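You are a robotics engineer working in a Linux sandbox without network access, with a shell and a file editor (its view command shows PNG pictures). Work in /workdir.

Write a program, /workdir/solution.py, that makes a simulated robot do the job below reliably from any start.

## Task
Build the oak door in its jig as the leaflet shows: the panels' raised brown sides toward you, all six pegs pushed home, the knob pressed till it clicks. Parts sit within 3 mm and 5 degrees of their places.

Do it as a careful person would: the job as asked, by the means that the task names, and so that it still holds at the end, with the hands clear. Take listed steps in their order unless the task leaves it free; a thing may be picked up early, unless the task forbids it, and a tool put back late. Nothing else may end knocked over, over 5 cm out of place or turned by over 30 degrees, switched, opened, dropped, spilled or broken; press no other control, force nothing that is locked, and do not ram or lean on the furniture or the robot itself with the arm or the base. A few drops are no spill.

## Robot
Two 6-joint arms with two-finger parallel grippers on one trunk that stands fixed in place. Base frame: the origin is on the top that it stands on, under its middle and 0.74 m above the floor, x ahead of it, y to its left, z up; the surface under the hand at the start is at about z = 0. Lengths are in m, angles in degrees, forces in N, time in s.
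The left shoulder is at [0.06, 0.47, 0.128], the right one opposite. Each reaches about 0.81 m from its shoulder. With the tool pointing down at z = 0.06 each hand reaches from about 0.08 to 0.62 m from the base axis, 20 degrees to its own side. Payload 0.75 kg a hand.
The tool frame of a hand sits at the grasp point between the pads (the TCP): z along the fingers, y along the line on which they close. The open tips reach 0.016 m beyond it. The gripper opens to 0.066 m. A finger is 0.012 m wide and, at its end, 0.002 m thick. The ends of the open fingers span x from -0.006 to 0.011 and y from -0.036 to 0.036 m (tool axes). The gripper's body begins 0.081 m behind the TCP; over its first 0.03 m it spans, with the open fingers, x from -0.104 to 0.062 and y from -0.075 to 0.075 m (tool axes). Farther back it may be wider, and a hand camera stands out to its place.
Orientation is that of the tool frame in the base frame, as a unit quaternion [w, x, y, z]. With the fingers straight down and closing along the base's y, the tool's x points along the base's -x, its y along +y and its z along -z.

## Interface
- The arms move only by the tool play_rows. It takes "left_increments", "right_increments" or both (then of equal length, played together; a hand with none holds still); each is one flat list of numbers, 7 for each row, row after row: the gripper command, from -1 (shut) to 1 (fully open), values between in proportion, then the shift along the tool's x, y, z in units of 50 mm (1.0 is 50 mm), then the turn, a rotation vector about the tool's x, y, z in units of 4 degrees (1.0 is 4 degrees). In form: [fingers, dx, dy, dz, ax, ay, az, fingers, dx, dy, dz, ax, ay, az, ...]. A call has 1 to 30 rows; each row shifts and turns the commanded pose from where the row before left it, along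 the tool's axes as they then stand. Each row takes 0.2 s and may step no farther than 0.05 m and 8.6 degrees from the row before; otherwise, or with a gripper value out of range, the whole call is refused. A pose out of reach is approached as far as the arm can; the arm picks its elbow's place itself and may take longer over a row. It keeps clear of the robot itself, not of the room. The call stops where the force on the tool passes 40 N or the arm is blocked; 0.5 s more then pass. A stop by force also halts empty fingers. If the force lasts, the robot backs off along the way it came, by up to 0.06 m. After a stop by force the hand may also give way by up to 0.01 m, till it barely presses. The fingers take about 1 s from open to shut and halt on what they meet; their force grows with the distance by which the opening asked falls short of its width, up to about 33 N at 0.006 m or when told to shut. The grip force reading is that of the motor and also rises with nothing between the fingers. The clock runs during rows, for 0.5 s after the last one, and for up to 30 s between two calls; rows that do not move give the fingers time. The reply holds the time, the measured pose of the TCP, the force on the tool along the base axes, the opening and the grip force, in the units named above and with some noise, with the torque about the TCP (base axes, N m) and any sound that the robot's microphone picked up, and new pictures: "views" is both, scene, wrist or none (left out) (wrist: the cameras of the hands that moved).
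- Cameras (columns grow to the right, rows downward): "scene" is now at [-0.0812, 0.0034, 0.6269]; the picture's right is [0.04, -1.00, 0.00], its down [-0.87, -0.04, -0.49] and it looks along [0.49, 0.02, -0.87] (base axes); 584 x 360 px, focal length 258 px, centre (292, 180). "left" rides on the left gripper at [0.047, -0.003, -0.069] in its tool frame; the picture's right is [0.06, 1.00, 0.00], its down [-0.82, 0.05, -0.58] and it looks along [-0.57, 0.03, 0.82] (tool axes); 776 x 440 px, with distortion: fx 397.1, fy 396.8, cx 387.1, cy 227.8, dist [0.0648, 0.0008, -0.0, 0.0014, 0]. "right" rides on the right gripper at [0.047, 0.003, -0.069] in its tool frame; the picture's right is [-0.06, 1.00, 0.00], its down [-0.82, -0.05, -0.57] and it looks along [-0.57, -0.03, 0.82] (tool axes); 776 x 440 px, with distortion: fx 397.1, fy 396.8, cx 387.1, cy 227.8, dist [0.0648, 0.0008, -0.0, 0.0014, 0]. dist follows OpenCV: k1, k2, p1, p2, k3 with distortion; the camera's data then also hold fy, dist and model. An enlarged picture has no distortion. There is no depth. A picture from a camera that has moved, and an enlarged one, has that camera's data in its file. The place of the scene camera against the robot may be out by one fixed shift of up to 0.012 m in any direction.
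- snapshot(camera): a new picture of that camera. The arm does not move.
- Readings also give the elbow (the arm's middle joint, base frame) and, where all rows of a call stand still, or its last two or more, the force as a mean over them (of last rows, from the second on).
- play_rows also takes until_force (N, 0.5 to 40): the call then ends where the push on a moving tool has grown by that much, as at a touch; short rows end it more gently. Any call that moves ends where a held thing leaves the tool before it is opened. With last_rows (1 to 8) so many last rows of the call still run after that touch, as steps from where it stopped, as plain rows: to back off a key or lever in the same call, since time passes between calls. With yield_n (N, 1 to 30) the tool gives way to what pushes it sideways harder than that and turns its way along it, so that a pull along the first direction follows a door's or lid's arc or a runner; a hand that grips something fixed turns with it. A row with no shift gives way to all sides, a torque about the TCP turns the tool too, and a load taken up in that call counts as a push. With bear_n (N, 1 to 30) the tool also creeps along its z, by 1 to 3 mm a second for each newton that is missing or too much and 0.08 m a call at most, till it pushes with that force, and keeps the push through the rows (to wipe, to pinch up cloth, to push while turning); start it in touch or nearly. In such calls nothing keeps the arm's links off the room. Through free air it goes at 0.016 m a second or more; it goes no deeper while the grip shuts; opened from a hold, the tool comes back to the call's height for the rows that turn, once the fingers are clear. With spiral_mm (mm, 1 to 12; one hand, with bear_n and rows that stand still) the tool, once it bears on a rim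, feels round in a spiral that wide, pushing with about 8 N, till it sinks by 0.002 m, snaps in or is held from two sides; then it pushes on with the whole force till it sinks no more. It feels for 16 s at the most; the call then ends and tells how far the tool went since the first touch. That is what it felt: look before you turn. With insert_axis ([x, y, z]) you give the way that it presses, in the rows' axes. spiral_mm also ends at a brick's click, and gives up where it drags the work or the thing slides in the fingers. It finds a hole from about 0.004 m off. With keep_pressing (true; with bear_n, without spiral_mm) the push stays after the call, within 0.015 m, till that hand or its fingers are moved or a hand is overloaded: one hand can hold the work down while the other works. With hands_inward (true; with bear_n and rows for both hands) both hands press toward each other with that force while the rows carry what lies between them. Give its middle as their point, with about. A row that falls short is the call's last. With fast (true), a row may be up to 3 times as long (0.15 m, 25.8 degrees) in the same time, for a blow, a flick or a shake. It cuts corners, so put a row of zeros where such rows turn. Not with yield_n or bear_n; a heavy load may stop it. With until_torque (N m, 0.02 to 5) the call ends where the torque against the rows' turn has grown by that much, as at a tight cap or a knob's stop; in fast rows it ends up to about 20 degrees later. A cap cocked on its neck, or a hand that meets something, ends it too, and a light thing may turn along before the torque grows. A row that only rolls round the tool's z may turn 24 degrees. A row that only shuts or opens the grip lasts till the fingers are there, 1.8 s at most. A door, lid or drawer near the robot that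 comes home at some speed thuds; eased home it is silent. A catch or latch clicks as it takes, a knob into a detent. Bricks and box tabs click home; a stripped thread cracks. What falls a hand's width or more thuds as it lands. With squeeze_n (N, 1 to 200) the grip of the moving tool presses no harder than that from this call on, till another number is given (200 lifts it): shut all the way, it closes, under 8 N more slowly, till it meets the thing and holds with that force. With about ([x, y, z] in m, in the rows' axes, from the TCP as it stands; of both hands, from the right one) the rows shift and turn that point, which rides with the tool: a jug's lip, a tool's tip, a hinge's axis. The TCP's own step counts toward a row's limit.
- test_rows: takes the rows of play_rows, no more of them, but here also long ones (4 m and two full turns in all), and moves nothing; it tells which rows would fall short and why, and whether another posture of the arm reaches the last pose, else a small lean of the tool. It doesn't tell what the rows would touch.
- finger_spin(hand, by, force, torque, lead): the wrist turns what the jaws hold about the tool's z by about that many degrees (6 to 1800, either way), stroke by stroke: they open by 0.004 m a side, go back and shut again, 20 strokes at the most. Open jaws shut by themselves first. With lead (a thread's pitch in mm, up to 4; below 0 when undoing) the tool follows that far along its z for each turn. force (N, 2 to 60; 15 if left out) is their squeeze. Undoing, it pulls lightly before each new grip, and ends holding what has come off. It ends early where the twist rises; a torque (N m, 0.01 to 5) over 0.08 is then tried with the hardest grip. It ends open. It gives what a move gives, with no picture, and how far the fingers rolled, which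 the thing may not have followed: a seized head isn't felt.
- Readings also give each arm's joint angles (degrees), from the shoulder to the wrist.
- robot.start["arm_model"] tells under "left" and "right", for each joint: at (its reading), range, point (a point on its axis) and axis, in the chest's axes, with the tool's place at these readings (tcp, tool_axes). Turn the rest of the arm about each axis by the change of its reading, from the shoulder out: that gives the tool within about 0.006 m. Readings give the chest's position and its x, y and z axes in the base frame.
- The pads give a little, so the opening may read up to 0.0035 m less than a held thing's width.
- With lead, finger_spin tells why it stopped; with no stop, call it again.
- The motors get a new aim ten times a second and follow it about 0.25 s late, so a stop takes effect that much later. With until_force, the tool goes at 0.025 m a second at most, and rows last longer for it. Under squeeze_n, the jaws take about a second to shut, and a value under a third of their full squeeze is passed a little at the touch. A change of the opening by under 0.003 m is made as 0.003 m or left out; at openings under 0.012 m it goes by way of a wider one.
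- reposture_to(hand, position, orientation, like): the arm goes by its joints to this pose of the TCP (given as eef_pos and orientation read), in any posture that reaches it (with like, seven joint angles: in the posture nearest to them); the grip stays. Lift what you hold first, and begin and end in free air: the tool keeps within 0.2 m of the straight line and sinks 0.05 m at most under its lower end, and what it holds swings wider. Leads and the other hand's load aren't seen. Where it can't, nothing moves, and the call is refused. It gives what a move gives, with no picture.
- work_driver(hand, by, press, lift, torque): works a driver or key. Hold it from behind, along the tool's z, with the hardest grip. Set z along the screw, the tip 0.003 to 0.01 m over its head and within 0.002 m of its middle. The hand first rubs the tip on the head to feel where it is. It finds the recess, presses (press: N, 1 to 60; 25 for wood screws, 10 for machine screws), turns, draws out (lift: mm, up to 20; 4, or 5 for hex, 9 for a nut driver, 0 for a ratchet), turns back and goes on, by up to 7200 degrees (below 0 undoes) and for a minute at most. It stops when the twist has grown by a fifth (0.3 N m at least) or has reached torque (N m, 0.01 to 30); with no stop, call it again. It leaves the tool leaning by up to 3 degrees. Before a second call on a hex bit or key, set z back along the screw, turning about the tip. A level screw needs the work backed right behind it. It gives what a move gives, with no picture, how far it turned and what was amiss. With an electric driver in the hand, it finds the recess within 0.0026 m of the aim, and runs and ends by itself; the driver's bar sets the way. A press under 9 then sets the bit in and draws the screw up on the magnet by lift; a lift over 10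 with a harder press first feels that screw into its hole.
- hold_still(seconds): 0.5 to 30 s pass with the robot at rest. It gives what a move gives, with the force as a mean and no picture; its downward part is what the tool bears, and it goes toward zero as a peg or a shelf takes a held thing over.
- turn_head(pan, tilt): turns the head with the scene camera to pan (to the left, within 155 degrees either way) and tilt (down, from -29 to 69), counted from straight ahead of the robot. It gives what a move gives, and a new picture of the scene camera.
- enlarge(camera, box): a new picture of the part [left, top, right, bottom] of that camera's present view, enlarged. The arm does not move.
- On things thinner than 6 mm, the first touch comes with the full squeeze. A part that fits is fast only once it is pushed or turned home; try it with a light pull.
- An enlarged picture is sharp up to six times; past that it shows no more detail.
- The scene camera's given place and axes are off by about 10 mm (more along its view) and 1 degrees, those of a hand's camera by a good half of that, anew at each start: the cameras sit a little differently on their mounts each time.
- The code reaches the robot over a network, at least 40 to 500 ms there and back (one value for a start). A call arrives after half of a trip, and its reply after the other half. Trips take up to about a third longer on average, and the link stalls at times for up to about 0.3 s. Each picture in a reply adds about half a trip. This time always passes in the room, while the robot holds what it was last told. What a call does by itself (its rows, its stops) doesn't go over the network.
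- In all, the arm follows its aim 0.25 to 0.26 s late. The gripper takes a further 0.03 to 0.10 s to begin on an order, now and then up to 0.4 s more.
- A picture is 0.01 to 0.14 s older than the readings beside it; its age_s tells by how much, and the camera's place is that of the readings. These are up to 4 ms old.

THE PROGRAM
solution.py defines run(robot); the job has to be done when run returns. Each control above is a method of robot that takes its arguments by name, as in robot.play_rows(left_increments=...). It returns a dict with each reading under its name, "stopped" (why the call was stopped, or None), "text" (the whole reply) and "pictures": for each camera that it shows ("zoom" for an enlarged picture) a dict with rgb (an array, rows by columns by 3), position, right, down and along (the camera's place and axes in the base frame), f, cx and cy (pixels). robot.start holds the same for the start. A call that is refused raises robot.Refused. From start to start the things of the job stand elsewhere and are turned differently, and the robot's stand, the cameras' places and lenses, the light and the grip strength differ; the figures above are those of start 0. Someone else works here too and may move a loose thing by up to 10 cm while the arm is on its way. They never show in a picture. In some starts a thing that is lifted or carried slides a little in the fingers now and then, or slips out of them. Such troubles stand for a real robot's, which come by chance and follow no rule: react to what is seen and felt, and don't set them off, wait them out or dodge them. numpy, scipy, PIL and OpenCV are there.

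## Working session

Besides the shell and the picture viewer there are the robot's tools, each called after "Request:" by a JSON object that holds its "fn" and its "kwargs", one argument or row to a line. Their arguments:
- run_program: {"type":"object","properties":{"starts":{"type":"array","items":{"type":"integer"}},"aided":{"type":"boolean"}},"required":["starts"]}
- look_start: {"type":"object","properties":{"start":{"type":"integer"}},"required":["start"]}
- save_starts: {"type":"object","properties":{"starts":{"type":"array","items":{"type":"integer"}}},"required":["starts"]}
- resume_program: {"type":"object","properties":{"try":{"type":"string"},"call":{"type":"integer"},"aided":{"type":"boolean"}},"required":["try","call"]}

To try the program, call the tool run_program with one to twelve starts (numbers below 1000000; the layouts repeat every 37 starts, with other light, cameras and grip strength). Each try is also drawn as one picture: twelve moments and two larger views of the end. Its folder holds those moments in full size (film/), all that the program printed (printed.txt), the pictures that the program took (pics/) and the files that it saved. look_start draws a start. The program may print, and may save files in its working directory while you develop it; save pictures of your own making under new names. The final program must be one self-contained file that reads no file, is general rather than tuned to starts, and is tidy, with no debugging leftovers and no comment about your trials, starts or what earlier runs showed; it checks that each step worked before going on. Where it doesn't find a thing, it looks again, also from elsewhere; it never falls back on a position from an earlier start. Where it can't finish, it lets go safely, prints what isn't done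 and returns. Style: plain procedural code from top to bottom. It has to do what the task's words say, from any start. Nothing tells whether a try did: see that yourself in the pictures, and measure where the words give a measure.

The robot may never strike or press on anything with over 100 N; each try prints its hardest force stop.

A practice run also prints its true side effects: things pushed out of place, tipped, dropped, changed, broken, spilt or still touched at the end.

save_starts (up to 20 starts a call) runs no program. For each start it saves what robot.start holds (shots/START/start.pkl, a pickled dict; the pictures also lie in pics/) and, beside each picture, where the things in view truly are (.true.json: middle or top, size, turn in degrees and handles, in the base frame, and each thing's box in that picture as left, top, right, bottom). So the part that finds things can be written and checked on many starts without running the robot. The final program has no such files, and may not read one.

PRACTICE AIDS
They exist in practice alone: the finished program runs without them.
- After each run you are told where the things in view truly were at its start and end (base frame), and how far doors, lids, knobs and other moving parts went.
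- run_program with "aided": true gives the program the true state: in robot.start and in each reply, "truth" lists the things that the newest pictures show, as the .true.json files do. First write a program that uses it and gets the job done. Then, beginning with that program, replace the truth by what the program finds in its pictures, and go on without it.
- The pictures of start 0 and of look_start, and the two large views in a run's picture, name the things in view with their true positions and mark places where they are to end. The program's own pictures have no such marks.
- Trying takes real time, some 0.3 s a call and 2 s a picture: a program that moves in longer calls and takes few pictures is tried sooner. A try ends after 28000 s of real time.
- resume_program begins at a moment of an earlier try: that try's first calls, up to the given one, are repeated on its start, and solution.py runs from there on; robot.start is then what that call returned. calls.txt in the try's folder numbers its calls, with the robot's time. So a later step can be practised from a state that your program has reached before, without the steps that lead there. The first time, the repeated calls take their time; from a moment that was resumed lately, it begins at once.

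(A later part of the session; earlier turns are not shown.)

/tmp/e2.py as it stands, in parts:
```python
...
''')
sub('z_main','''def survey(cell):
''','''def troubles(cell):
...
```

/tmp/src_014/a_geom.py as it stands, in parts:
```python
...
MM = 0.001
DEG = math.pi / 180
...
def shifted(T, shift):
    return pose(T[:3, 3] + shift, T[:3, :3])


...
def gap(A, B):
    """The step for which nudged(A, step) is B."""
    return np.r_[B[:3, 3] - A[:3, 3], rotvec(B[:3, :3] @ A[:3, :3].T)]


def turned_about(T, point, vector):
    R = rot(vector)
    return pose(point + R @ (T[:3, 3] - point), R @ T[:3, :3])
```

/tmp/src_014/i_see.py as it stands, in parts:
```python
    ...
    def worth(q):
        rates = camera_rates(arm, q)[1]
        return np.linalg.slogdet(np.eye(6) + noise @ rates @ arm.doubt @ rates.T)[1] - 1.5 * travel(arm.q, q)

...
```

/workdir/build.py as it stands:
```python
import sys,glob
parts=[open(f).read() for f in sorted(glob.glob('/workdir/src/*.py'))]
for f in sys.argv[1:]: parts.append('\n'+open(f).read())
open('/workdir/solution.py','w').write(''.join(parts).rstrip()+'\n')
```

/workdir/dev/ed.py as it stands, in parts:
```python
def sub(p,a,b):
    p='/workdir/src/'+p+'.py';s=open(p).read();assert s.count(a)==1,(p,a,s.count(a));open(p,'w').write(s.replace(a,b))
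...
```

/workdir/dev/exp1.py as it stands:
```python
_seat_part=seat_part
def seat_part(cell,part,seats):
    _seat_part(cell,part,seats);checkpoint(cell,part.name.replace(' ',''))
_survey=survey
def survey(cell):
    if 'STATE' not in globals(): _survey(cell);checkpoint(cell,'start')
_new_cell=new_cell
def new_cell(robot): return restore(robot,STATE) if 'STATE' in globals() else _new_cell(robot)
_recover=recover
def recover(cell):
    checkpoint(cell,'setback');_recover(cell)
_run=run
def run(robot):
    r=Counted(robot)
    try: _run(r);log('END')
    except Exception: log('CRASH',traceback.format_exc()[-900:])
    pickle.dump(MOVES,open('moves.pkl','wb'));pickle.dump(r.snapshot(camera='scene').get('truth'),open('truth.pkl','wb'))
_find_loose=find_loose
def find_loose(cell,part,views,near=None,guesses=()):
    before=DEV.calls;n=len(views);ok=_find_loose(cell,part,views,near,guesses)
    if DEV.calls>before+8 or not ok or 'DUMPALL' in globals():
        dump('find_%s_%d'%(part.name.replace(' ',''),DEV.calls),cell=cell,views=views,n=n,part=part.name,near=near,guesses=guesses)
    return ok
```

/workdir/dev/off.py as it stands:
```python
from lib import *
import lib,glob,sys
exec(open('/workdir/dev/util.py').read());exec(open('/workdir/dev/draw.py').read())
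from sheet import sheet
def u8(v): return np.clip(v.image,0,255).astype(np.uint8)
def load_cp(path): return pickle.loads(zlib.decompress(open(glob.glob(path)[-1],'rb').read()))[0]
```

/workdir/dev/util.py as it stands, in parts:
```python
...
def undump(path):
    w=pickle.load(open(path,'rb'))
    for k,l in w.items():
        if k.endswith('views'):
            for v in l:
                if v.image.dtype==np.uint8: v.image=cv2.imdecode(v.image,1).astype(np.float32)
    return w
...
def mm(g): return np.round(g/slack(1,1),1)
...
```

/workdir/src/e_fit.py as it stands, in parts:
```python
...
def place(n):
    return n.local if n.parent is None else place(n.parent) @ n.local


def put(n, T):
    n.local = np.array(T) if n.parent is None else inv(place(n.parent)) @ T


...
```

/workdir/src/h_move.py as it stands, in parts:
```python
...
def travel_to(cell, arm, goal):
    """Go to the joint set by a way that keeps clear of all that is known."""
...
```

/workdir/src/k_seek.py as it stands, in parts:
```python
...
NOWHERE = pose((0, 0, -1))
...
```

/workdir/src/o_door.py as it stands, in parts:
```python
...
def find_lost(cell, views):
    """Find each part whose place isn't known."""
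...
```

```bash
cd /workdir/dev && python3 - <<'EOF'
s=open('/tmp/e2.py').read()
s=s[:s.rindex("sub('z_main'")]
s+='''
sub('z_main',"""        cell.rails[-1].lost = True
    find_lost(cell, views)
""","""        cell.rails[-1].lost = True
    with contextlib.suppress(Setback):
        find_lost(cell, views)
""")
sub('z_main','"""Find the kit, learn the arms\\' errors on it, and find the parts."""','"""Find the kit, learn the arms\\' errors on it, and find the parts. Any that stay lost are sought again later."""')
sub('a_geom','import itertools\\n','import contextlib\\nimport itertools\\n')
sub('i_see',"""    for _ in range(min(12, len(choices))):
        travel_to(cell, arm, choices.pop(int(np.argmax([worth(q) for q in choices]))))
""","""    for _ in range(min(16, len(choices))):
        try:
            travel_to(cell, arm, choices.pop(int(np.argmax([worth(q) for q in choices]))))
        except Setback:
            continue
""")
'''
open('/tmp/e2.py','w').write(s)
EOF
PYTHONPATH=. python3 /tmp/e2.py && cd .. && python3 build.py dev/util.py dev/exp1.py && (MD=/tmp/m ./py 570 dev/mock1.py 24 > /tmp/mock.out 2>&1 &) ; cat > /tmp/t2.py <<'EOF'
from off import *
lib.log=lambda *a:print(*a)
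lib.look_round=lambda *a,**k:[]
import time
fs=sorted(glob.glob('/workdir/runs/02[4-8]_start*/find_rail*.pkl'));print(len(fs),fs[-3:])
w=undump(fs[-1]);cell=w['cell'];part=[p for p in cell.parts if p.name==w['part']][0]
T=place(part);print(T[:3,3]/MM)
G=turned_about(shifted(T,(0,0,.01)),T[:3,3],T[:3,1]*8*DEG);put(part,NOWHERE);t=time.time()
print(find_loose(cell,part,w['views'],T[:3,3],[G]),mm(gap(T,place(part))),time.time()-t)
EOF
./py 200 - < /tmp/t2.py
```

```text
6 ['/workdir/runs/027_start3/find_rail3_53.pkl', '/workdir/runs/027_start7/find_rail1_104.pkl', '/workdir/runs/028_start25/find_rail3_262.pkl']
[ 238.2262 -681.0592    9.7784]
seek rail 3 [ 239.2629 -680.1307   19.6811] [ 238. -681.   10.] (np.float32(0.87), 0.69, 550, True)
True [ 0. -0. -0. -0. -0. -0.] 6.721970558166504
```

```bash
sleep 150; grep -E "PLAN|SETBACK|CRASH|END" /tmp/m/log.txt | cut -c1-100 | tail -8; cat /tmp/mock.out | tail -3
```

```text
70/90 PLAN rail 2 right table False 2.4 grip 1 [0 0 -15] tool z [0 0 -1]
98/130 PLAN plain stile left jig False 3.17 grip 0 [0 0 5] tool z [0 -0.5 -0.87]
143/171 PLAN rail 1 right mortise False 3.97 grip 1 [0 0 0] tool z [1 0 -0]
187/223 PLAN rail 2 left mortise False 3.88 grip 1 [0 0 0] tool z [1 0 -0]
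231/272 PLAN rail 3 right mortise False 3.91 grip 1 [0 0 0] tool z [1 0 -0]
```

Request:
{"fn": "run_program", "kwargs": {
  "starts": [29,33,34,36,23,35,17,26,6,5,0,4],
  "aided": true
}}

```text
start 29: the program ran to its end; ended at 2091 s after 1042 calls; force stops 0; side effects: none; picture: runs/029_start29/film.png
truly, at the start (base frame, m): plain door stile middle [0.45, 0.12, 0.031], turned -90.0 degrees; knob stile middle [0.51, 0.12, 0.031], turned -90.0 degrees; end rail middle [0.183, -0.243, 0.02], turned -16.0 degrees; double-grooved rail middle [0.264, -0.254, 0.028], turned -85.0 degrees; end rail middle [0.129, -0.112, 0.01], turned 170.0 degrees; raised door panel middle [0.358, -0.4, 0.08], turned -90.0 degrees; raised door panel middle [0.433, -0.4, 0.08], turned -90.0 degrees; walnut peg middle [0.277, 0.198, 0.03], turned -90.0 degrees; walnut peg middle [0.277, 0.242, 0.03], turned -90.0 degrees; walnut peg middle [0.277, 0.288, 0.03], turned -90.0 degrees; walnut peg middle [0.277, 0.333, 0.03], turned -90.0 degrees; walnut peg middle [0.367, 0.197, 0.03], turned -90.0 degrees; walnut peg middle [0.367, 0.243, 0.03], turned -90.0 degrees; door knob middle [0.356, 0.333, 0.029], turned -90.0 degrees; door leaflet middle [0.669, -0.092, 0.133], turned -87.0 degrees
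truly, at the end (base frame, m): plain door stile middle [0.35, -0.069, 0.035], turned -90.0 degrees; knob stile middle [0.35, -0.069, 0.205], turned -90.0 degrees; end rail middle [0.35, -0.227, 0.12], turned 90.0 degrees; double-grooved rail middle [0.35, -0.069, 0.12], turned -90.0 degrees; end rail middle [0.35, 0.088, 0.12], turned -90.0 degrees; raised door panel middle [0.348, 0.01, 0.119], turned -90.0 degrees; raised door panel middle [0.348, -0.147, 0.119], turned -90.0 degrees; walnut peg middle [0.342, -0.227, 0.04], turned -95.0 degrees; walnut peg middle [0.343, -0.069, 0.04], turned -90.0 degrees; walnut peg middle [0.343, 0.088, 0.04], turned -91.0 degrees; walnut peg middle [0.343, 0.089, 0.199], turned 106.0 degrees; walnut peg middle [0.342, -0.227, 0.199], turned 93.0 degrees; walnut peg middle [0.342, -0.069, 0.199], turned -90.0 degrees; door knob middle [0.332, -0.149, 0.207], turned -90.0 degrees
The door is built.

start 33: the program ran to its end; ended at 1727 s after 962 calls; force stops 0; side effects: none; picture: runs/029_start33/film.png
truly, at the start (base frame, m): plain door stile middle [0.45, 0.32, 0.031], turned -90.0 degrees; knob stile middle [0.51, 0.32, 0.031], turned -90.0 degrees; end rail middle [0.518, 0.102, 0.023], turned -118.0 degrees; double-grooved rail middle [0.072, -0.245, 0.01], turned 15.0 degrees; end rail middle [0.202, -0.046, 0.01], turned 150.0 degrees; raised door panel middle [0.358, -0.2, 0.08], turned -90.0 degrees; raised door panel middle [0.433, -0.2, 0.08], turned -90.0 degrees; walnut peg middle [0.277, 0.398, 0.03], turned -90.0 degrees; walnut peg middle [0.277, 0.442, 0.03], turned -90.0 degrees; walnut peg middle [0.277, 0.488, 0.03], turned -90.0 degrees; walnut peg middle [0.277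, 0.533, 0.03], turned -90.0 degrees; walnut peg middle [0.367, 0.397, 0.03], turned -90.0 degrees; walnut peg middle [0.367, 0.443, 0.03], turned -90.0 degrees; door knob middle [0.356, 0.533, 0.029], turned -90.0 degrees; door leaflet middle [0.672, -0.011, 0.133], turned -90.0 degrees
truly, at the end (base frame, m): plain door stile middle [0.35, 0.131, 0.035], turned 90.0 degrees; knob stile middle [0.51, 0.32, 0.031], turned -90.0 degrees; end rail middle [0.35, 0.132, 0.12], turned 90.0 degrees; double-grooved rail middle [0.35, 0.288, 0.12], turned -90.0 degrees; end rail middle [0.35, -0.027, 0.12], turned 90.0 degrees; raised door panel middle [0.348, 0.211, 0.119], turned -90.0 degrees; raised door panel middle [0.142, -0.028, 0.007], turned -164.0 degrees; walnut peg middle [0.277, 0.398, 0.03], turned -90.0 degrees; walnut peg middle [0.277, 0.442, 0.03], turned -90.0 degrees; walnut peg middle [0.277, 0.488, 0.03], turned -90.0 degrees; walnut peg middle [0.277, 0.533, 0.03], turned -90.0 degrees; walnut peg middle [0.367, 0.397, 0.03], turned -90.0 degrees; walnut peg middle [0.367, 0.443, 0.03], turned -90.0 degrees; door knob middle [0.356, 0.533, 0.029], turned -90.0 degrees
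Setback: the panel 2 won't go home
Setback: the panel 2 has moved
Setback: the panel 2 won't go home
Setback: the panel 2 has moved
Setback: the panel 2 won't go home
Setback: the panel 2 has moved
Setback: no hand can bring the panel 2 to its place
Not done: knob stile, panel 2, peg 1, peg 2, peg 3, peg 4, peg 5, peg 6, knob

start 34: the program ran to its end; ended at 2147 s after 1100 calls; force stops 0; side effects: none; picture: runs/029_start34/film.png
truly, at the start (base frame, m): plain door stile middle [0.177, 0.166, 0.023], turned -115.0 degrees; knob stile middle [0.511, 0.308, 0.031], turned -90.0 degrees; end rail middle [0.141, -0.132, 0.01], turned -154.0 degrees; double-grooved rail middle [0.135, -0.341, 0.01], turned -90.0 degrees; end rail middle [0.509, -0.082, 0.01], turned -150.0 degrees; raised door panel middle [0.358, -0.2, 0.08], turned -90.0 degrees; raised door panel middle [0.433, -0.2, 0.08], turned -90.0 degrees; walnut peg middle [0.277, 0.398, 0.03], turned -90.0 degrees; walnut peg middle [0.277, 0.442, 0.03], turned -90.0 degrees; walnut peg middle [0.277, 0.488, 0.03], turned -90.0 degrees; walnut peg middle [0.277, 0.533, 0.03], turned -90.0 degrees; walnut peg middle [0.367, 0.397, 0.03], turned -90.0 degrees; walnut peg middle [0.367, 0.443, 0.03], turned -90.0 degrees; door knob middle [0.356, 0.533, 0.029], turned -90.0 degrees; door leaflet middle [0.674, 0.07, 0.133], turned -90.0 degrees
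truly, at the end (base frame, m): plain door stile middle [0.35, 0.13, 0.035], turned 90.0 degrees; knob stile middle [0.349, 0.131, 0.205], turned -90.0 degrees; end rail middle [0.35, 0.288, 0.12], turned -90.0 degrees; double-grooved rail middle [0.35, 0.131, 0.12], turned -90.0 degrees; end rail middle [0.35, -0.027, 0.12], turned 90.0 degrees; raised door panel middle [0.348, 0.21, 0.119], turned -90.0 degrees; raised door panel middle [0.348, 0.052, 0.119], turned -90.0 degrees; walnut peg middle [0.343, -0.027, 0.199], turned -93.0 degrees; walnut peg middle [0.342, 0.13, 0.04], turned -89.0 degrees; walnut peg middle [0.343, 0.288, 0.04], turned -90.0 degrees; walnut peg middle [0.343, 0.288, 0.199], turned -87.0 degrees; walnut peg middle [0.343, -0.027, 0.04], turned -93.0 degrees; walnut peg middle [0.342, 0.131, 0.199], turned -92.0 degrees; door knob middle [0.332, 0.051, 0.207], turned -90.0 degrees
The door is built.

start 36: the program ran to its end; ended at 1875 s after 911 calls; force stops 0; side effects: none; picture: runs/029_start36/film.png
truly, at the start (base frame, m): plain door stile middle [0.14, 0.237, 0.023], turned 77.0 degrees; knob stile middle [0.51, 0.12, 0.031], turned -90.0 degrees; end rail middle [0.09, -0.291, 0.01], turned -163.0 degrees; double-grooved rail middle [0.251, -0.556, 0.01], turned 56.0 degrees; end rail middle [0.219, -0.097, 0.01], turned -177.0 degrees; raised door panel middle [0.358, -0.4, 0.08], turned -90.0 degrees; raised door panel middle [0.433, -0.4, 0.08], turned -90.0 degrees; walnut peg middle [0.277, 0.198, 0.03], turned -90.0 degrees; walnut peg middle [0.277, 0.243, 0.03], turned -90.0 degrees; walnut peg middle [0.277, 0.288, 0.03], turned -90.0 degrees; walnut peg middle [0.277, 0.333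, 0.03], turned -90.0 degrees; walnut peg middle [0.367, 0.198, 0.03], turned -90.0 degrees; walnut peg middle [0.367, 0.243, 0.03], turned -90.0 degrees; door knob middle [0.356, 0.333, 0.029], turned -90.0 degrees; door leaflet middle [0.643, -0.139, 0.133], turned -93.0 degrees
truly, at the end (base frame, m): plain door stile middle [0.35, -0.07, 0.035], turned -90.0 degrees; knob stile middle [0.35, -0.07, 0.205], turned -90.0 degrees; end rail middle [0.35, -0.227, 0.12], turned 90.0 degrees; double-grooved rail middle [0.35, -0.07, 0.12], turned -90.0 degrees; end rail middle [0.35, 0.088, 0.12], turned -90.0 degrees; raised door panel middle [0.348, 0.009, 0.119], turned -90.0 degrees; raised door panel middle [0.348, -0.149, 0.119], turned -90.0 degrees; walnut peg middle [0.342, -0.227, 0.04], turned -94.0 degrees; walnut peg middle [0.342, -0.069, 0.04], turned -93.0 degrees; walnut peg middle [0.342, 0.087, 0.04], turned -91.0 degrees; walnut peg middle [0.343, 0.088, 0.199], turned -91.0 degrees; walnut peg middle [0.342, -0.227, 0.199], turned 91.0 degrees; walnut peg middle [0.343, -0.07, 0.199], turned -88.0 degrees; door knob middle [0.333, -0.15, 0.207], turned -90.0 degrees
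The door is built.

start 23: the program ran to its end; ended at 1801 s after 1003 calls; force stops 0; side effects: none; picture: runs/029_start23/film.png
truly, at the start (base frame, m): plain door stile middle [0.45, 0.02, 0.031], turned -90.0 degrees; knob stile middle [0.51, 0.02, 0.031], turned -90.0 degrees; end rail middle [0.138, -0.652, 0.01], turned 1.0 degrees; double-grooved rail middle [0.483, -0.297, 0.029], turned 5.0 degrees; end rail middle [0.497, -0.291, 0.01], turned -158.0 degrees; raised door panel middle [0.358, -0.5, 0.08], turned -90.0 degrees; raised door panel middle [0.433, -0.5, 0.08], turned -90.0 degrees; walnut peg middle [0.277, 0.098, 0.03], turned -90.0 degrees; walnut peg middle [0.277, 0.143, 0.03], turned -90.0 degrees; walnut peg middle [0.277, 0.188, 0.03], turned -90.0 degrees; walnut peg middle [0.277, 0.233, 0.03], turned -90.0 degrees; walnut peg middle [0.367, 0.098, 0.03], turned -90.0 degrees; walnut peg middle [0.367, 0.143, 0.03], turned -90.0 degrees; door knob middle [0.356, 0.233, 0.029], turned -90.0 degrees; door leaflet middle [0.674, -0.23, 0.133], turned -90.0 degrees
truly, at the end (base frame, m): plain door stile middle [0.35, -0.169, 0.035], turned -90.0 degrees; knob stile middle [0.35, -0.17, 0.205], turned -90.0 degrees; end rail middle [0.35, -0.012, 0.12], turned -90.0 degrees; double-grooved rail middle [0.35, -0.17, 0.12], turned 90.0 degrees; end rail middle [0.35, -0.327, 0.12], turned 90.0 degrees; raised door panel middle [0.348, -0.092, 0.119], turned -90.0 degrees; raised door panel middle [0.348, -0.249, 0.119], turned -90.0 degrees; walnut peg middle [0.343, -0.328, 0.199], turned -91.0 degrees; walnut peg middle [0.343, -0.17, 0.199], turned 98.0 degrees; walnut peg middle [0.343,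 -0.169, 0.04], turned -92.0 degrees; walnut peg middle [0.343, -0.012, 0.04], turned -89.0 degrees; walnut peg middle [0.343, -0.327, 0.04], turned -92.0 degrees; walnut peg middle [0.342, -0.013, 0.199], turned -91.0 degrees; door knob middle [0.332, -0.25, 0.207], turned -90.0 degrees
The door is built.

start 35: the program ran to its end; ended at 1168 s after 673 calls; force stops 0; side effects: none; picture: runs/029_start35/film.png
truly, at the start (base frame, m): plain door stile middle [0.155, 0.032, 0.023], turned 82.0 degrees; knob stile middle [0.46, 0.17, 0.031], turned -90.0 degrees; end rail middle [0.037, -0.165, 0.01], turned 33.0 degrees; double-grooved rail middle [0.261, -0.516, 0.01], turned -55.0 degrees; end rail middle [0.073, -0.179, 0.029], turned -7.0 degrees; raised door panel middle [0.308, -0.35, 0.08], turned -90.0 degrees; raised door panel middle [0.383, -0.35, 0.08], turned -90.0 degrees; walnut peg middle [0.227, 0.248, 0.03], turned -90.0 degrees; walnut peg middle [0.227, 0.293, 0.03], turned -90.0 degrees; walnut peg middle [0.227, 0.338, 0.03], turned -90.0 degrees; walnut peg middle [0.227, 0.383, 0.03], turned -90.0 degrees; walnut peg middle [0.317, 0.248, 0.03], turned -90.0 degrees; walnut peg middle [0.317, 0.293, 0.03], turned -90.0 degrees; door knob middle [0.306, 0.383, 0.029], turned -90.0 degrees; door leaflet middle [0.618, -0.141, 0.133], turned -87.0 degrees
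truly, at the end (base frame, m): plain door stile middle [0.146, 0.062, 0.023], turned 68.0 degrees; knob stile middle [0.46, 0.17, 0.031], turned -90.0 degrees; end rail middle [0.037, -0.165, 0.01], turned 33.0 degrees; double-grooved rail middle [0.261, -0.516, 0.01], turned -55.0 degrees; end rail middle [0.404, -0.153, 0.01], turned 0.0 degrees; raised door panel middle [0.308, -0.35, 0.08], turned -90.0 degrees; raised door panel middle [0.383, -0.35, 0.08], turned -90.0 degrees; walnut peg middle [0.227, 0.248, 0.03], turned -90.0 degrees; walnut peg middle [0.227, 0.293, 0.03], turned -90.0 degrees; walnut peg middle [0.227, 0.338, 0.03], turned -90.0 degrees; walnut peg middle [0.227, 0.383, 0.03], turned -90.0 degrees; walnut peg middle [0.317, 0.248, 0.03], turned -90.0 degrees; walnut peg middle [0.317, 0.293, 0.03], turned -90.0 degrees; door knob middle [0.306, 0.383, 0.029], turned -90.0 degrees
Setback: the plain stile won't go home
Setback: the plain stile has moved
Setback: the fingers don't find the plain stile where it was
Setback: the fingers don't find the plain stile where it was
Setback: the fingers don't find the plain stile where it was
Setback: the plain stile won't go home
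Setback: the plain stile won't go home
Not done: plain stile, knob stile, panel 1, panel 2, peg 1, peg 2, peg 3, peg 4, peg 5, peg 6, knob, rail 1, rail 2, rail 3

start 17: the program ran to its end; ended at 2441 s after 1210 calls; force stops 0; side effects: none; picture: runs/029_start17/film.png
truly, at the start (base frame, m): plain door stile middle [0.4, 0.17, 0.031], turned -90.0 degrees; knob stile middle [0.46, 0.17, 0.031], turned -90.0 degrees; end rail middle [0.357, -0.03, 0.044], turned -145.0 degrees; double-grooved rail middle [0.091, -0.275, 0.01], turned 151.0 degrees; end rail middle [0.324, 0.003, 0.042], turned -42.0 degrees; raised door panel middle [0.308, -0.35, 0.08], turned -90.0 degrees; raised door panel middle [0.383, -0.35, 0.08], turned -90.0 degrees; walnut peg middle [0.227, 0.248, 0.03], turned -90.0 degrees; walnut peg middle [0.227, 0.293, 0.03], turned -90.0 degrees; walnut peg middle [0.227, 0.338, 0.03], turned -90.0 degrees; walnut peg middle [0.227, 0.383, 0.03], turned -90.0 degrees; walnut peg middle [0.317, 0.248, 0.03], turned -90.0 degrees; walnut peg middle [0.317, 0.293, 0.03], turned -90.0 degrees; door knob middle [0.306, 0.383, 0.029], turned -90.0 degrees; door leaflet middle [0.62, -0.05, 0.133], turned -93.0 degrees
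truly, at the end (base frame, m): plain door stile middle [0.3, -0.019, 0.035], turned -90.0 degrees; knob stile middle [0.3, -0.019, 0.205], turned -90.0 degrees; end rail middle [0.3, 0.139, 0.12], turned -90.0 degrees; double-grooved rail middle [0.3, -0.019, 0.12], turned -90.0 degrees; end rail middle [0.3, -0.176, 0.12], turned 90.0 degrees; raised door panel middle [0.298, 0.061, 0.119], turned -90.0 degrees; raised door panel middle [0.298, -0.097, 0.119], turned -90.0 degrees; walnut peg middle [0.292, -0.176, 0.04], turned -93.0 degrees; walnut peg middle [0.293, -0.019, 0.04], turned -91.0 degrees; walnut peg middle [0.293, 0.138, 0.04], turned -93.0 degrees; walnut peg middle [0.293, 0.139, 0.199], turned -91.0 degrees; walnut peg middle [0.293, -0.177, 0.199], turned 93.0 degrees; walnut peg middle [0.293, -0.019, 0.199], turned -91.0 degrees; door knob middle [0.283, -0.099, 0.207], turned -90.0 degrees
The door is built.

start 26: the program ran to its end; ended at 2614 s after 1277 calls; force stops 0; side effects: none; picture: runs/029_start26/film.png
truly, at the start (base frame, m): plain door stile middle [0.45, 0.32, 0.031], turned -90.0 degrees; knob stile middle [0.51, 0.32, 0.031], turned -90.0 degrees; end rail middle [0.43, 0.105, 0.037], turned 34.0 degrees; double-grooved rail middle [0.333, -0.383, 0.01], turned 95.0 degrees; end rail middle [0.39, 0.15, 0.042], turned 35.0 degrees; raised door panel middle [0.358, -0.2, 0.08], turned -90.0 degrees; raised door panel middle [0.433, -0.2, 0.08], turned -90.0 degrees; walnut peg middle [0.277, 0.398, 0.03], turned -90.0 degrees; walnut peg middle [0.277, 0.442, 0.03], turned -90.0 degrees; walnut peg middle [0.277, 0.488, 0.03], turned -90.0 degrees; walnut peg middle [0.277, 0.533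, 0.03], turned -90.0 degrees; walnut peg middle [0.367, 0.397, 0.03], turned -90.0 degrees; walnut peg middle [0.367, 0.443, 0.03], turned -90.0 degrees; door knob middle [0.356, 0.533, 0.029], turned -90.0 degrees; door leaflet middle [0.656, 0.117, 0.133], turned -92.0 degrees
truly, at the end (base frame, m): plain door stile middle [0.35, 0.131, 0.035], turned 90.0 degrees; knob stile middle [0.35, 0.131, 0.205], turned -90.0 degrees; end rail middle [0.35, -0.027, 0.12], turned 90.0 degrees; double-grooved rail middle [0.35, 0.131, 0.12], turned 90.0 degrees; end rail middle [0.35, 0.288, 0.12], turned -90.0 degrees; raised door panel middle [0.348, 0.21, 0.119], turned -90.0 degrees; raised door panel middle [0.348, 0.053, 0.119], turned -90.0 degrees; walnut peg middle [0.342, -0.027, 0.04], turned -93.0 degrees; walnut peg middle [0.342, 0.131, 0.04], turned -87.0 degrees; walnut peg middle [0.342, 0.288, 0.04], turned -91.0 degrees; walnut peg middle [0.343, 0.288, 0.199], turned -80.0 degrees; walnut peg middle [0.343, -0.027, 0.199], turned -91.0 degrees; walnut peg middle [0.343, 0.131, 0.199], turned -91.0 degrees; door knob middle [0.333, 0.051, 0.207], turned -90.0 degrees
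The door is built.

start 6: the program ran to its end; ended at 2011 s after 1095 calls; force stops 0; side effects: none; picture: runs/029_start6/film.png
truly, at the start (base frame, m): plain door stile middle [0.4, 0.17, 0.031], turned -90.0 degrees; knob stile middle [0.46, 0.17, 0.031], turned -90.0 degrees; end rail middle [0.235, -0.213, 0.032], turned -178.0 degrees; double-grooved rail middle [0.082, -0.198, 0.01], turned -21.0 degrees; end rail middle [0.077, -0.316, 0.017], turned 58.0 degrees; raised door panel middle [0.308, -0.35, 0.08], turned -90.0 degrees; raised door panel middle [0.383, -0.35, 0.08], turned -90.0 degrees; walnut peg middle [0.227, 0.248, 0.03], turned -90.0 degrees; walnut peg middle [0.227, 0.293, 0.03], turned -90.0 degrees; walnut peg middle [0.227, 0.338, 0.03], turned -90.0 degrees; walnut peg middle [0.227, 0.383, 0.03], turned -90.0 degrees; walnut peg middle [0.317, 0.248, 0.03], turned -90.0 degrees; walnut peg middle [0.317, 0.293, 0.03], turned -90.0 degrees; door knob middle [0.306, 0.383, 0.029], turned -90.0 degrees; door leaflet middle [0.61, -0.128, 0.133], turned -89.0 degrees
truly, at the end (base frame, m): plain door stile middle [0.3, -0.02, 0.035], turned -90.0 degrees; knob stile middle [0.3, -0.02, 0.205], turned -90.0 degrees; end rail middle [0.3, -0.177, 0.12], turned 90.0 degrees; double-grooved rail middle [0.3, -0.02, 0.12], turned -90.0 degrees; end rail middle [0.3, 0.138, 0.12], turned -90.0 degrees; raised door panel middle [0.298, 0.059, 0.119], turned -90.0 degrees; raised door panel middle [0.298, -0.098, 0.119], turned -90.0 degrees; walnut peg middle [0.292, -0.177, 0.04], turned -93.0 degrees; walnut peg middle [0.293, -0.02, 0.04], turned -91.0 degrees; walnut peg middle [0.293, 0.138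, 0.04], turned -94.0 degrees; walnut peg middle [0.292, 0.137, 0.199], turned -98.0 degrees; walnut peg middle [0.292, -0.177, 0.199], turned 92.0 degrees; walnut peg middle [0.293, -0.02, 0.199], turned -91.0 degrees; door knob middle [0.283, -0.1, 0.207], turned -90.0 degrees
The door is built.

start 5: the program ran to its end; ended at 1938 s after 1065 calls; force stops 0; side effects: none; picture: runs/029_start5/film.png
truly, at the start (base frame, m): plain door stile middle [0.45, 0.02, 0.031], turned -90.0 degrees; knob stile middle [0.51, 0.02, 0.031], turned -90.0 degrees; end rail middle [0.501, -0.378, 0.01], turned -135.0 degrees; double-grooved rail middle [0.301, -0.348, 0.033], turned 21.0 degrees; end rail middle [0.142, -0.652, 0.01], turned 23.0 degrees; raised door panel middle [0.358, -0.5, 0.08], turned -90.0 degrees; raised door panel middle [0.433, -0.5, 0.08], turned -90.0 degrees; walnut peg middle [0.277, 0.098, 0.03], turned -90.0 degrees; walnut peg middle [0.277, 0.142, 0.03], turned -90.0 degrees; walnut peg middle [0.277, 0.188, 0.03], turned -90.0 degrees; walnut peg middle [0.277, 0.233, 0.03], turned -90.0 degrees; walnut peg middle [0.367, 0.097, 0.03], turned -90.0 degrees; walnut peg middle [0.367, 0.143, 0.03], turned -90.0 degrees; door knob middle [0.356, 0.233, 0.029], turned -90.0 degrees; door leaflet middle [0.661, -0.158, 0.133], turned -91.0 degrees
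truly, at the end (base frame, m): plain door stile middle [0.35, -0.169, 0.035], turned -90.0 degrees; knob stile middle [0.35, -0.169, 0.205], turned -90.0 degrees; end rail middle [0.35, -0.012, 0.12], turned -90.0 degrees; double-grooved rail middle [0.35, -0.17, 0.12], turned 90.0 degrees; end rail middle [0.35, -0.327, 0.12], turned 90.0 degrees; raised door panel middle [0.348, -0.091, 0.119], turned -90.0 degrees; raised door panel middle [0.348, -0.249, 0.119], turned -90.0 degrees; walnut peg middle [0.342, -0.327, 0.199], turned -91.0 degrees; walnut peg middle [0.342, -0.169, 0.199], turned 98.0 degrees; walnut peg middle [0.343, -0.012, 0.04], turned -92.0 degrees; walnut peg middle [0.343, -0.169, 0.04], turned -91.0 degrees; walnut peg middle [0.343, -0.327, 0.04], turned -93.0 degrees; walnut peg middle [0.342, -0.011, 0.199], turned 100.0 degrees; door knob middle [0.332, -0.249, 0.207], turned -90.0 degrees
Setback: the fingers don't find the plain stile where it was
Setback: the left arm was held back
Setback: the left arm was held back
The door is built.

start 0: the program ran to its end; ended at 2121 s after 1116 calls; force stops 0; side effects: none; picture: runs/029_start0/film.png
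truly, at the start (base frame, m): plain door stile middle [0.4, 0.17, 0.031], turned -90.0 degrees; knob stile middle [0.46, 0.17, 0.031], turned -90.0 degrees; end rail middle [0.17, -0.065, 0.01], turned 146.0 degrees; double-grooved rail middle [0.274, -0.241, 0.032], turned 90.0 degrees; end rail middle [0.469, -0.301, 0.01], turned -161.0 degrees; raised door panel middle [0.308, -0.35, 0.08], turned -90.0 degrees; raised door panel middle [0.383, -0.35, 0.08], turned -90.0 degrees; walnut peg middle [0.227, 0.248, 0.03], turned -90.0 degrees; walnut peg middle [0.227, 0.293, 0.03], turned -90.0 degrees; walnut peg middle [0.227, 0.338, 0.03], turned -90.0 degrees; walnut peg middle [0.227, 0.383, 0.03], turned -90.0 degrees; walnut peg middle [0.317, 0.248, 0.03], turned -90.0 degrees; walnut peg middle [0.317, 0.293, 0.03], turned -90.0 degrees; door knob middle [0.306, 0.383, 0.029], turned -90.0 degrees; door leaflet middle [0.624, -0.08, 0.133], turned -90.0 degrees
truly, at the end (base frame, m): plain door stile middle [0.3, -0.019, 0.035], turned -90.0 degrees; knob stile middle [0.3, -0.019, 0.205], turned -90.0 degrees; end rail middle [0.3, 0.139, 0.12], turned -90.0 degrees; double-grooved rail middle [0.3, -0.019, 0.12], turned 90.0 degrees; end rail middle [0.3, -0.176, 0.12], turned 90.0 degrees; raised door panel middle [0.298, 0.061, 0.119], turned -90.0 degrees; raised door panel middle [0.298, -0.097, 0.119], turned -90.0 degrees; walnut peg middle [0.293, -0.177, 0.04], turned -92.0 degrees; walnut peg middle [0.293, -0.019, 0.04], turned -91.0 degrees; walnut peg middle [0.293, 0.139, 0.04], turned -93.0 degrees; walnut peg middle [0.293, 0.139, 0.199], turned 100.0 degrees; walnut peg middle [0.293, -0.176, 0.199], turned 93.0 degrees; walnut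 peg middle [0.293, -0.019, 0.199], turned -91.0 degrees; door knob middle [0.283, -0.099, 0.207], turned -90.0 degrees
The door is built.

start 4: the program ran to its end; ended at 1557 s after 877 calls; force stops 0; side effects: none; picture: runs/029_start4/film.png
truly, at the start (base frame, m): plain door stile middle [0.45, 0.12, 0.031], turned -90.0 degrees; knob stile middle [0.51, 0.12, 0.031], turned -90.0 degrees; end rail middle [0.234, -0.559, 0.01], turned -134.0 degrees; double-grooved rail middle [0.338, -0.394, 0.095], turned -90.0 degrees; end rail middle [0.477, -0.164, 0.01], turned -33.0 degrees; raised door panel middle [0.359, -0.4, 0.08], turned -90.0 degrees; raised door panel middle [0.433, -0.4, 0.08], turned -90.0 degrees; walnut peg middle [0.277, 0.198, 0.03], turned -90.0 degrees; walnut peg middle [0.277, 0.243, 0.03], turned -90.0 degrees; walnut peg middle [0.277, 0.288, 0.03], turned -90.0 degrees; walnut peg middle [0.277, 0.333, 0.03], turned -90.0 degrees; walnut peg middle [0.367, 0.198, 0.03], turned -90.0 degrees; walnut peg middle [0.367, 0.243, 0.03], turned -90.0 degrees; door knob middle [0.356, 0.333, 0.029], turned -90.0 degrees; door leaflet middle [0.677, -0.134, 0.133], turned -91.0 degrees
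truly, at the end (base frame, m): plain door stile middle [0.35, -0.069, 0.035], turned -90.0 degrees; knob stile middle [0.35, -0.069, 0.205], turned -90.0 degrees; end rail middle [0.35, 0.088, 0.12], turned -90.0 degrees; double-grooved rail middle [0.35, -0.069, 0.12], turned 90.0 degrees; end rail middle [0.35, -0.227, 0.12], turned 90.0 degrees; raised door panel middle [0.348, 0.01, 0.119], turned -90.0 degrees; raised door panel middle [0.348, -0.147, 0.119], turned -90.0 degrees; walnut peg middle [0.342, -0.227, 0.04], turned -93.0 degrees; walnut peg middle [0.343, -0.07, 0.04], turned -87.0 degrees; walnut peg middle [0.343, 0.088, 0.04], turned -91.0 degrees; walnut peg middle [0.343, 0.088, 0.199], turned -91.0 degrees; walnut peg middle [0.342, -0.227, 0.199], turned 92.0 degrees; walnut peg middle [0.343, -0.069, 0.199], turned -91.0 degrees; door knob middle [0.332, -0.149, 0.207], turned -90.0 degrees
The door is built.
```

```bash
cd /workdir; grep -nE "PLAN|SETBACK|seek|grooves" runs/029_start33/log.txt | cut -c1-190 | head -24
```

```text
33:70/155 seek rail 1 [504 72 12] [532 89 23] (np.float32(0.84), 0.7, 318, True)
34:70/155 seek rail 2 [192 -80 12] [214 -52 10] (np.float32(1.06), 0.88, 349, True)
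35:70/155 seek rail 3 [64 -200 12] [80 -249 8] (np.float64(0.96), 0.89, 244, True)
36:70/155 grooves [1 0.02 -0 -0.82 -0 -0] (np.float64(1.8333333333333333), ((-1, 1), (-1,), (1,)))
37:70/155 grooves [1 0.02 -0 -0.82 -0 -0] (np.float64(1.8333333333333333), ((-1, 1), (-1,), (1,)))
38:76/196 grooves [1 0.02 -0 -0.82 -0 1] (np.float64(2.833333333333333), ((-1, 1), (-1,), (1,)))
39:82/207 grooves [1 0.02 -0 -0.82 -1 1] (np.float64(3.833333333333333), ((-1, 1), (-1,), (1,)))
40:86/219 PLAN rail 1 right table False -0.78 grip 0 [0 0 15] tool z [-0.28 0.65 -0.71]
57:119/304 PLAN plain stile left jig False 3.16 grip 0 [0 0 5] tool z [-0.01 -0.5 -0.87]
86:169/411 PLAN rail 1 left mortise False 3.21 grip 0 [0 0 -15] tool z [-0.02 -0.97 -0.26]
116:219/496 PLAN rail 2 left mortise False 3.95 grip 1 [0 0 0] tool z [1 -0.02 0]
160:288/605 PLAN rail 3 right table False 0.84 grip 1 [0 0 0] tool z [-0 -0 -1]
169:316/664 PLAN rail 3 left mortise False 3.74 grip 1 [0 0 0] tool z [0.87 -0.02 -0.5]
195:364/749 PLAN panel 1 right bay True 0.74 grip 0 [-1.9 0 35] tool z [0.02 0.9 -0.44]
236:447/892 PLAN panel 2 right bay True 0.18 grip 0 [-1.9 0 35] tool z [0.02 0.98 -0.17]
324:586/1095 SETBACK the panel 2 won't go home
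337:603/1108 PLAN set down panel 2 [176.97 108.69 105.67]
338:616/1162 SETBACK the panel 2 has moved
348:626/1162 seek panel 2 [210.95 80.48 71.19] [208 81 67] (np.float32(0.87), 0.76, 146, True)
349:626/1162 PLAN panel 2 left bay False 2.04 grip 0 [-1.9 0 35] tool z [-0.01 -0.41 -0.91]
435:746/1347 SETBACK the panel 2 won't go home
446:763/1359 PLAN set down panel 2 [156.48 111.93 85.34]
447:776/1413 SETBACK the panel 2 has moved
457:786/1413 seek panel 2 [188.6 84.76 70.38] [188 83 68] (np.float64(0.82), 0.73, 136, True)
```

```bash
cd /workdir && grep -nE "PLAN|SETBACK|seek|grooves|stopped|lined" runs/029_start35/log.txt | cut -c1-170 | head -44
```

```text
35:70/152 seek plain stile [395.18 172.94 30.5] [396 172 36] (np.float64(-1.65), 0.08, 810, True)
36:70/152 seek plain stile [120 -112 12] [148 8 22] (np.float32(0.81), 0.33, 795, True)
37:70/152 seek rail 1 [288 -496 12] [260 -513 10] (np.float32(1.03), 0.83, 331, True)
38:70/152 seek rail 2 [72 -128 12] [35 -165 10] (np.float32(0.49), 0.34, 156, True)
39:70/152 seek rail 2 [64 -232 12] [70 -178 29] (np.float64(0.79), 0.71, 224, True)
40:70/152 seek rail 3 [16 -128 12] [35 -164 10] (np.float64(0.77), 0.84, 124, True)
41:70/152 grooves [1 -0 -0 -0 -0 -0] (np.float64(1.0), ((-1, 1), (1,), (1,)))
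42:76/193 grooves [1 1 -0 0.18 -0 -0] (np.float64(2.183333333333333), ((-1, 1), (1,), (1,)))
43:82/208 grooves [1 1 -1 0.18 -0 -0] (np.float64(3.183333333333333), ((-1, 1), (1,), (1,)))
44:87/217 grooves [1 1 -1 1 0.09 -0] (np.float64(4.086666666666667), ((-1, 1), (1,), (-1,)))
45:93/227 grooves [1 1 -1 1 0.09 -1] (np.float64(5.086666666666667), ((-1, 1), (1,), (-1,)))
46:97/238 PLAN rail 2 right table False 2.45 grip 1 [0 0 0] tool z [-0 0.26 -0.97]
55:125/301 PLAN plain stile left jig False 3.17 grip 0 [0 0 5] tool z [0 -0.34 -0.94]
74:152/356  lined up [0.2 0.5 -0.4 0 -0.1 0]
90:166/375  stopped 32.93 1.36
93:172/385  lined up [0.8 -0.5 -0.9 -0.2 -0.2 0.1]
104:183/398  stopped 32.65 0.6
107:187/405  lined up [0.4 -0.5 0.2 -0 -0.1 0.1]
120:200/422  stopped 32.27 1.47
123:205/431  lined up [-0.1 -0.3 0.1 -0.1 0.1 0.1]
134:216/445  stopped 32.34 0.38
139:220/453  lined up [0.3 -0.5 0.3 -0.2 0.1 0]
145:226/459  stopped 32.64 1.03
148:230/465  lined up [-0 -0.2 0.9 -0 -0.1 -0.1]
154:236/470  stopped 35.52 5.91
157:242/478  lined up [0 0.4 -1 0.2 0.2 0]
162:247/482  stopped 34.63 2.62
165:253/491  lined up [1.2 0.5 -1 0.1 0.1 -0.1]
174:260/498  stopped 32.48 1.35
175:261/502 SETBACK the plain stile won't go home
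183:274/514 PLAN set down plain stile [110.68 141.83 52.17]
184:286/576 SETBACK the plain stile has moved
191:292/576 seek plain stile [113.49 134.7 37.45] [111 133 35] (np.float64(0.77), 0.26, 271, True)
192:292/576 PLAN plain stile left jig False 3.16 grip 0 [0 0 5] tool z [0 -0.5 -0.87]
199:303/616 SETBACK the fingers don't find the plain stile where it was
206:313/626 seek plain stile [110.98 132.72 35.24] [111 133 35] (np.float64(0.82), 0.3, 271, True)
207:313/626 PLAN plain stile left jig False 3.16 grip 0 [0 0 5] tool z [0 -0.5 -0.87]
217:328/669 SETBACK the fingers don't find the plain stile where it was
224:338/679 seek plain stile [111.25 132.77 34.52] [111 134 34] (np.float64(0.77), 0.25, 271, True)
225:338/679 PLAN plain stile left jig False 3.16 grip 0 [0 0 5] tool z [0 -0.5 -0.87]
229:345/713 SETBACK the fingers don't find the plain stile where it was
237:355/723 PLAN plain stile left jig False 3.17 grip 0 [0 0 5] tool z [0 -0.5 -0.87]
256:385/769  lined up [0 -0.9 0.8 -0.5 -0 -0]
270:397/783  stopped 32.77 1.63
```

```bash
cd /workdir && ls runs/029_start33/pics | sed -n 28,44p; ls runs/029_start33/*.pkl; ls runs/029_start35/*.pkl runs/029_start35/snap0* | head -24 | tr '\n' ' '; sed -n 55,76p runs/029_start35/log.txt | cut -c1-150
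```

```text
031_zoom.png
036_zoom.json
036_zoom.png
041_zoom.json
041_zoom.png
046_zoom.json
046_zoom.png
055_zoom.json
055_zoom.png
063_zoom.json
063_zoom.png
069_zoom.json
069_zoom.png
075_zoom.json
075_zoom.png
080_zoom.json
080_zoom.png
runs/029_start33/moves.pkl
runs/029_start33/truth.pkl
runs/029_start35/moves.pkl runs/029_start35/snap0106.jpg runs/029_start35/snap0110.jpg runs/029_start35/snap0111.jpg runs/029_start35/snap0116.jpg runs/029_start35/snap0117.jpg runs/029_start35/snap0122.jpg runs/029_start35/snap0138.jpg runs/029_start35/snap0139.jpg runs/029_start35/snap0143.jpg runs/029_start35/snap0144.jpg runs/029_start35/snap0148.jpg runs/029_start35/snap0149.jpg runs/029_start35/snap0151.jpg runs/029_start35/snap0152.jpg runs/029_start35/snap0165.jpg runs/029_start35/snap0166.jpg runs/029_start35/snap0168.jpg runs/029_start35/snap0169.jpg runs/029_start35/snap0182.jpg runs/029_start35/snap0183.jpg runs/029_start35/snap0185.jpg runs/029_start35/snap0186.jpg runs/029_start35/snap0199.jpg 125/301 PLAN plain stile left jig False 3.17 grip 0 [0 0 5] tool z [0 -0.34 -0.94]
131/331   fit plain stile 0.78 0.18 350 [-0.9 -1.2 0.5 0 1 0] sd [0.2 0.6 0.4 0.4 0.6 0.1]
131/331   fit plain stile 0.78 0.15 350 [-0.9 -1.1 0.6 -0 1.1 0] sd [0.2 0.7 0.5 0.4 0.6 0.1]
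131/331   fit plain stile 0.78 0.18 350 [-0 0 0 -0 0 -0] sd [0.2 0.6 0.4 0.4 0.6 0.1]
134/334   fit plain stile 0.8 0.3 373 [-0.2 -0.1 -0 -0.1 -0.1 0] sd [0.2 0.5 0.2 0.4 0.5 0.1]
139/339   fit plain stile 0.78 0.33 404 [0.1 0.1 -0.2 -0.1 -0 -0] sd [0.1 0.5 0.2 0.3 0.4 0.1]
139/339   at grip [0.6 -1.4 -0 0 -0.2 -0.1]
141/342   shut 18.7
144/345   fit plain stile 0.79 0.23 434 [-0.1 -0.4 -0.4 0.7 0 -0.2] sd [0.2 0.6 0.2 0.2 0.4 0]
144/345   fit plain stile 0.81 0.24 429 [6.3 -0.4 -2.8 0.8 0 -0.3] sd [0.1 0.6 0.2 0.3 0.4 0.1]
144/345   fit plain stile 0.81 0.22 427 [0.1 -0 -0 0.1 -0 -0] sd [0.1 0.6 0.2 0.3 0.4 0.1]
149/353   fit plain stile 0.81 0.24 428 [0.5 0 -0.2 -0 0.2 -0] sd [0.1 0.7 0.2 0.2 0.4 0.1]
149/353   fit plain stile 0.83 0.24 430 [17.5 0.1 -6.5 -0.2 0.3 0] sd [0.1 0.4 0.2 0.2 0.4 0.1]
149/353   fit plain stile 0.83 0.13 432 [1.7 0.1 -0.6 -0.2 0.1 0.1] sd [0.1 0.5 0.2 0.2 0.4 0.1]
149/353   wrist [0.1 0.1 0.7 0.1 -0 -0]
152/356   fit plain stile 0.82 0.24 529 [-0.1 -0.1 0.5 -0.2 -0 0] sd [0.1 0.8 0.2 0.2 0.3 0.1]
152/356   fit plain stile 0.82 0.18 526 [-0.7 -0.1 0.7 -0.2 -0 0] sd [0.1 0.8 0.2 0.2 0.4 0.1]
152/356   fit plain stile 0.82 0.34 527 [-0 0 0 -0 -0 0] sd [0.1 0.6 0.2 0.2 0.3 0.1]
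152/356   wrist [0 0 0.5 0.1 -0 -0]
152/356  lined up [0.2 0.5 -0.4 0 -0.1 0]
153/359  sink 31.94 [1.5 -1.7 31.9 -0.3 -0.3 0.1] F [0.5 -0.5 -1.8]
154/361  sink 31.47 [1.1 -2.1 31.5 -0.4 -0.4 -0] F [-0.9 -0.3 -1.5]
```

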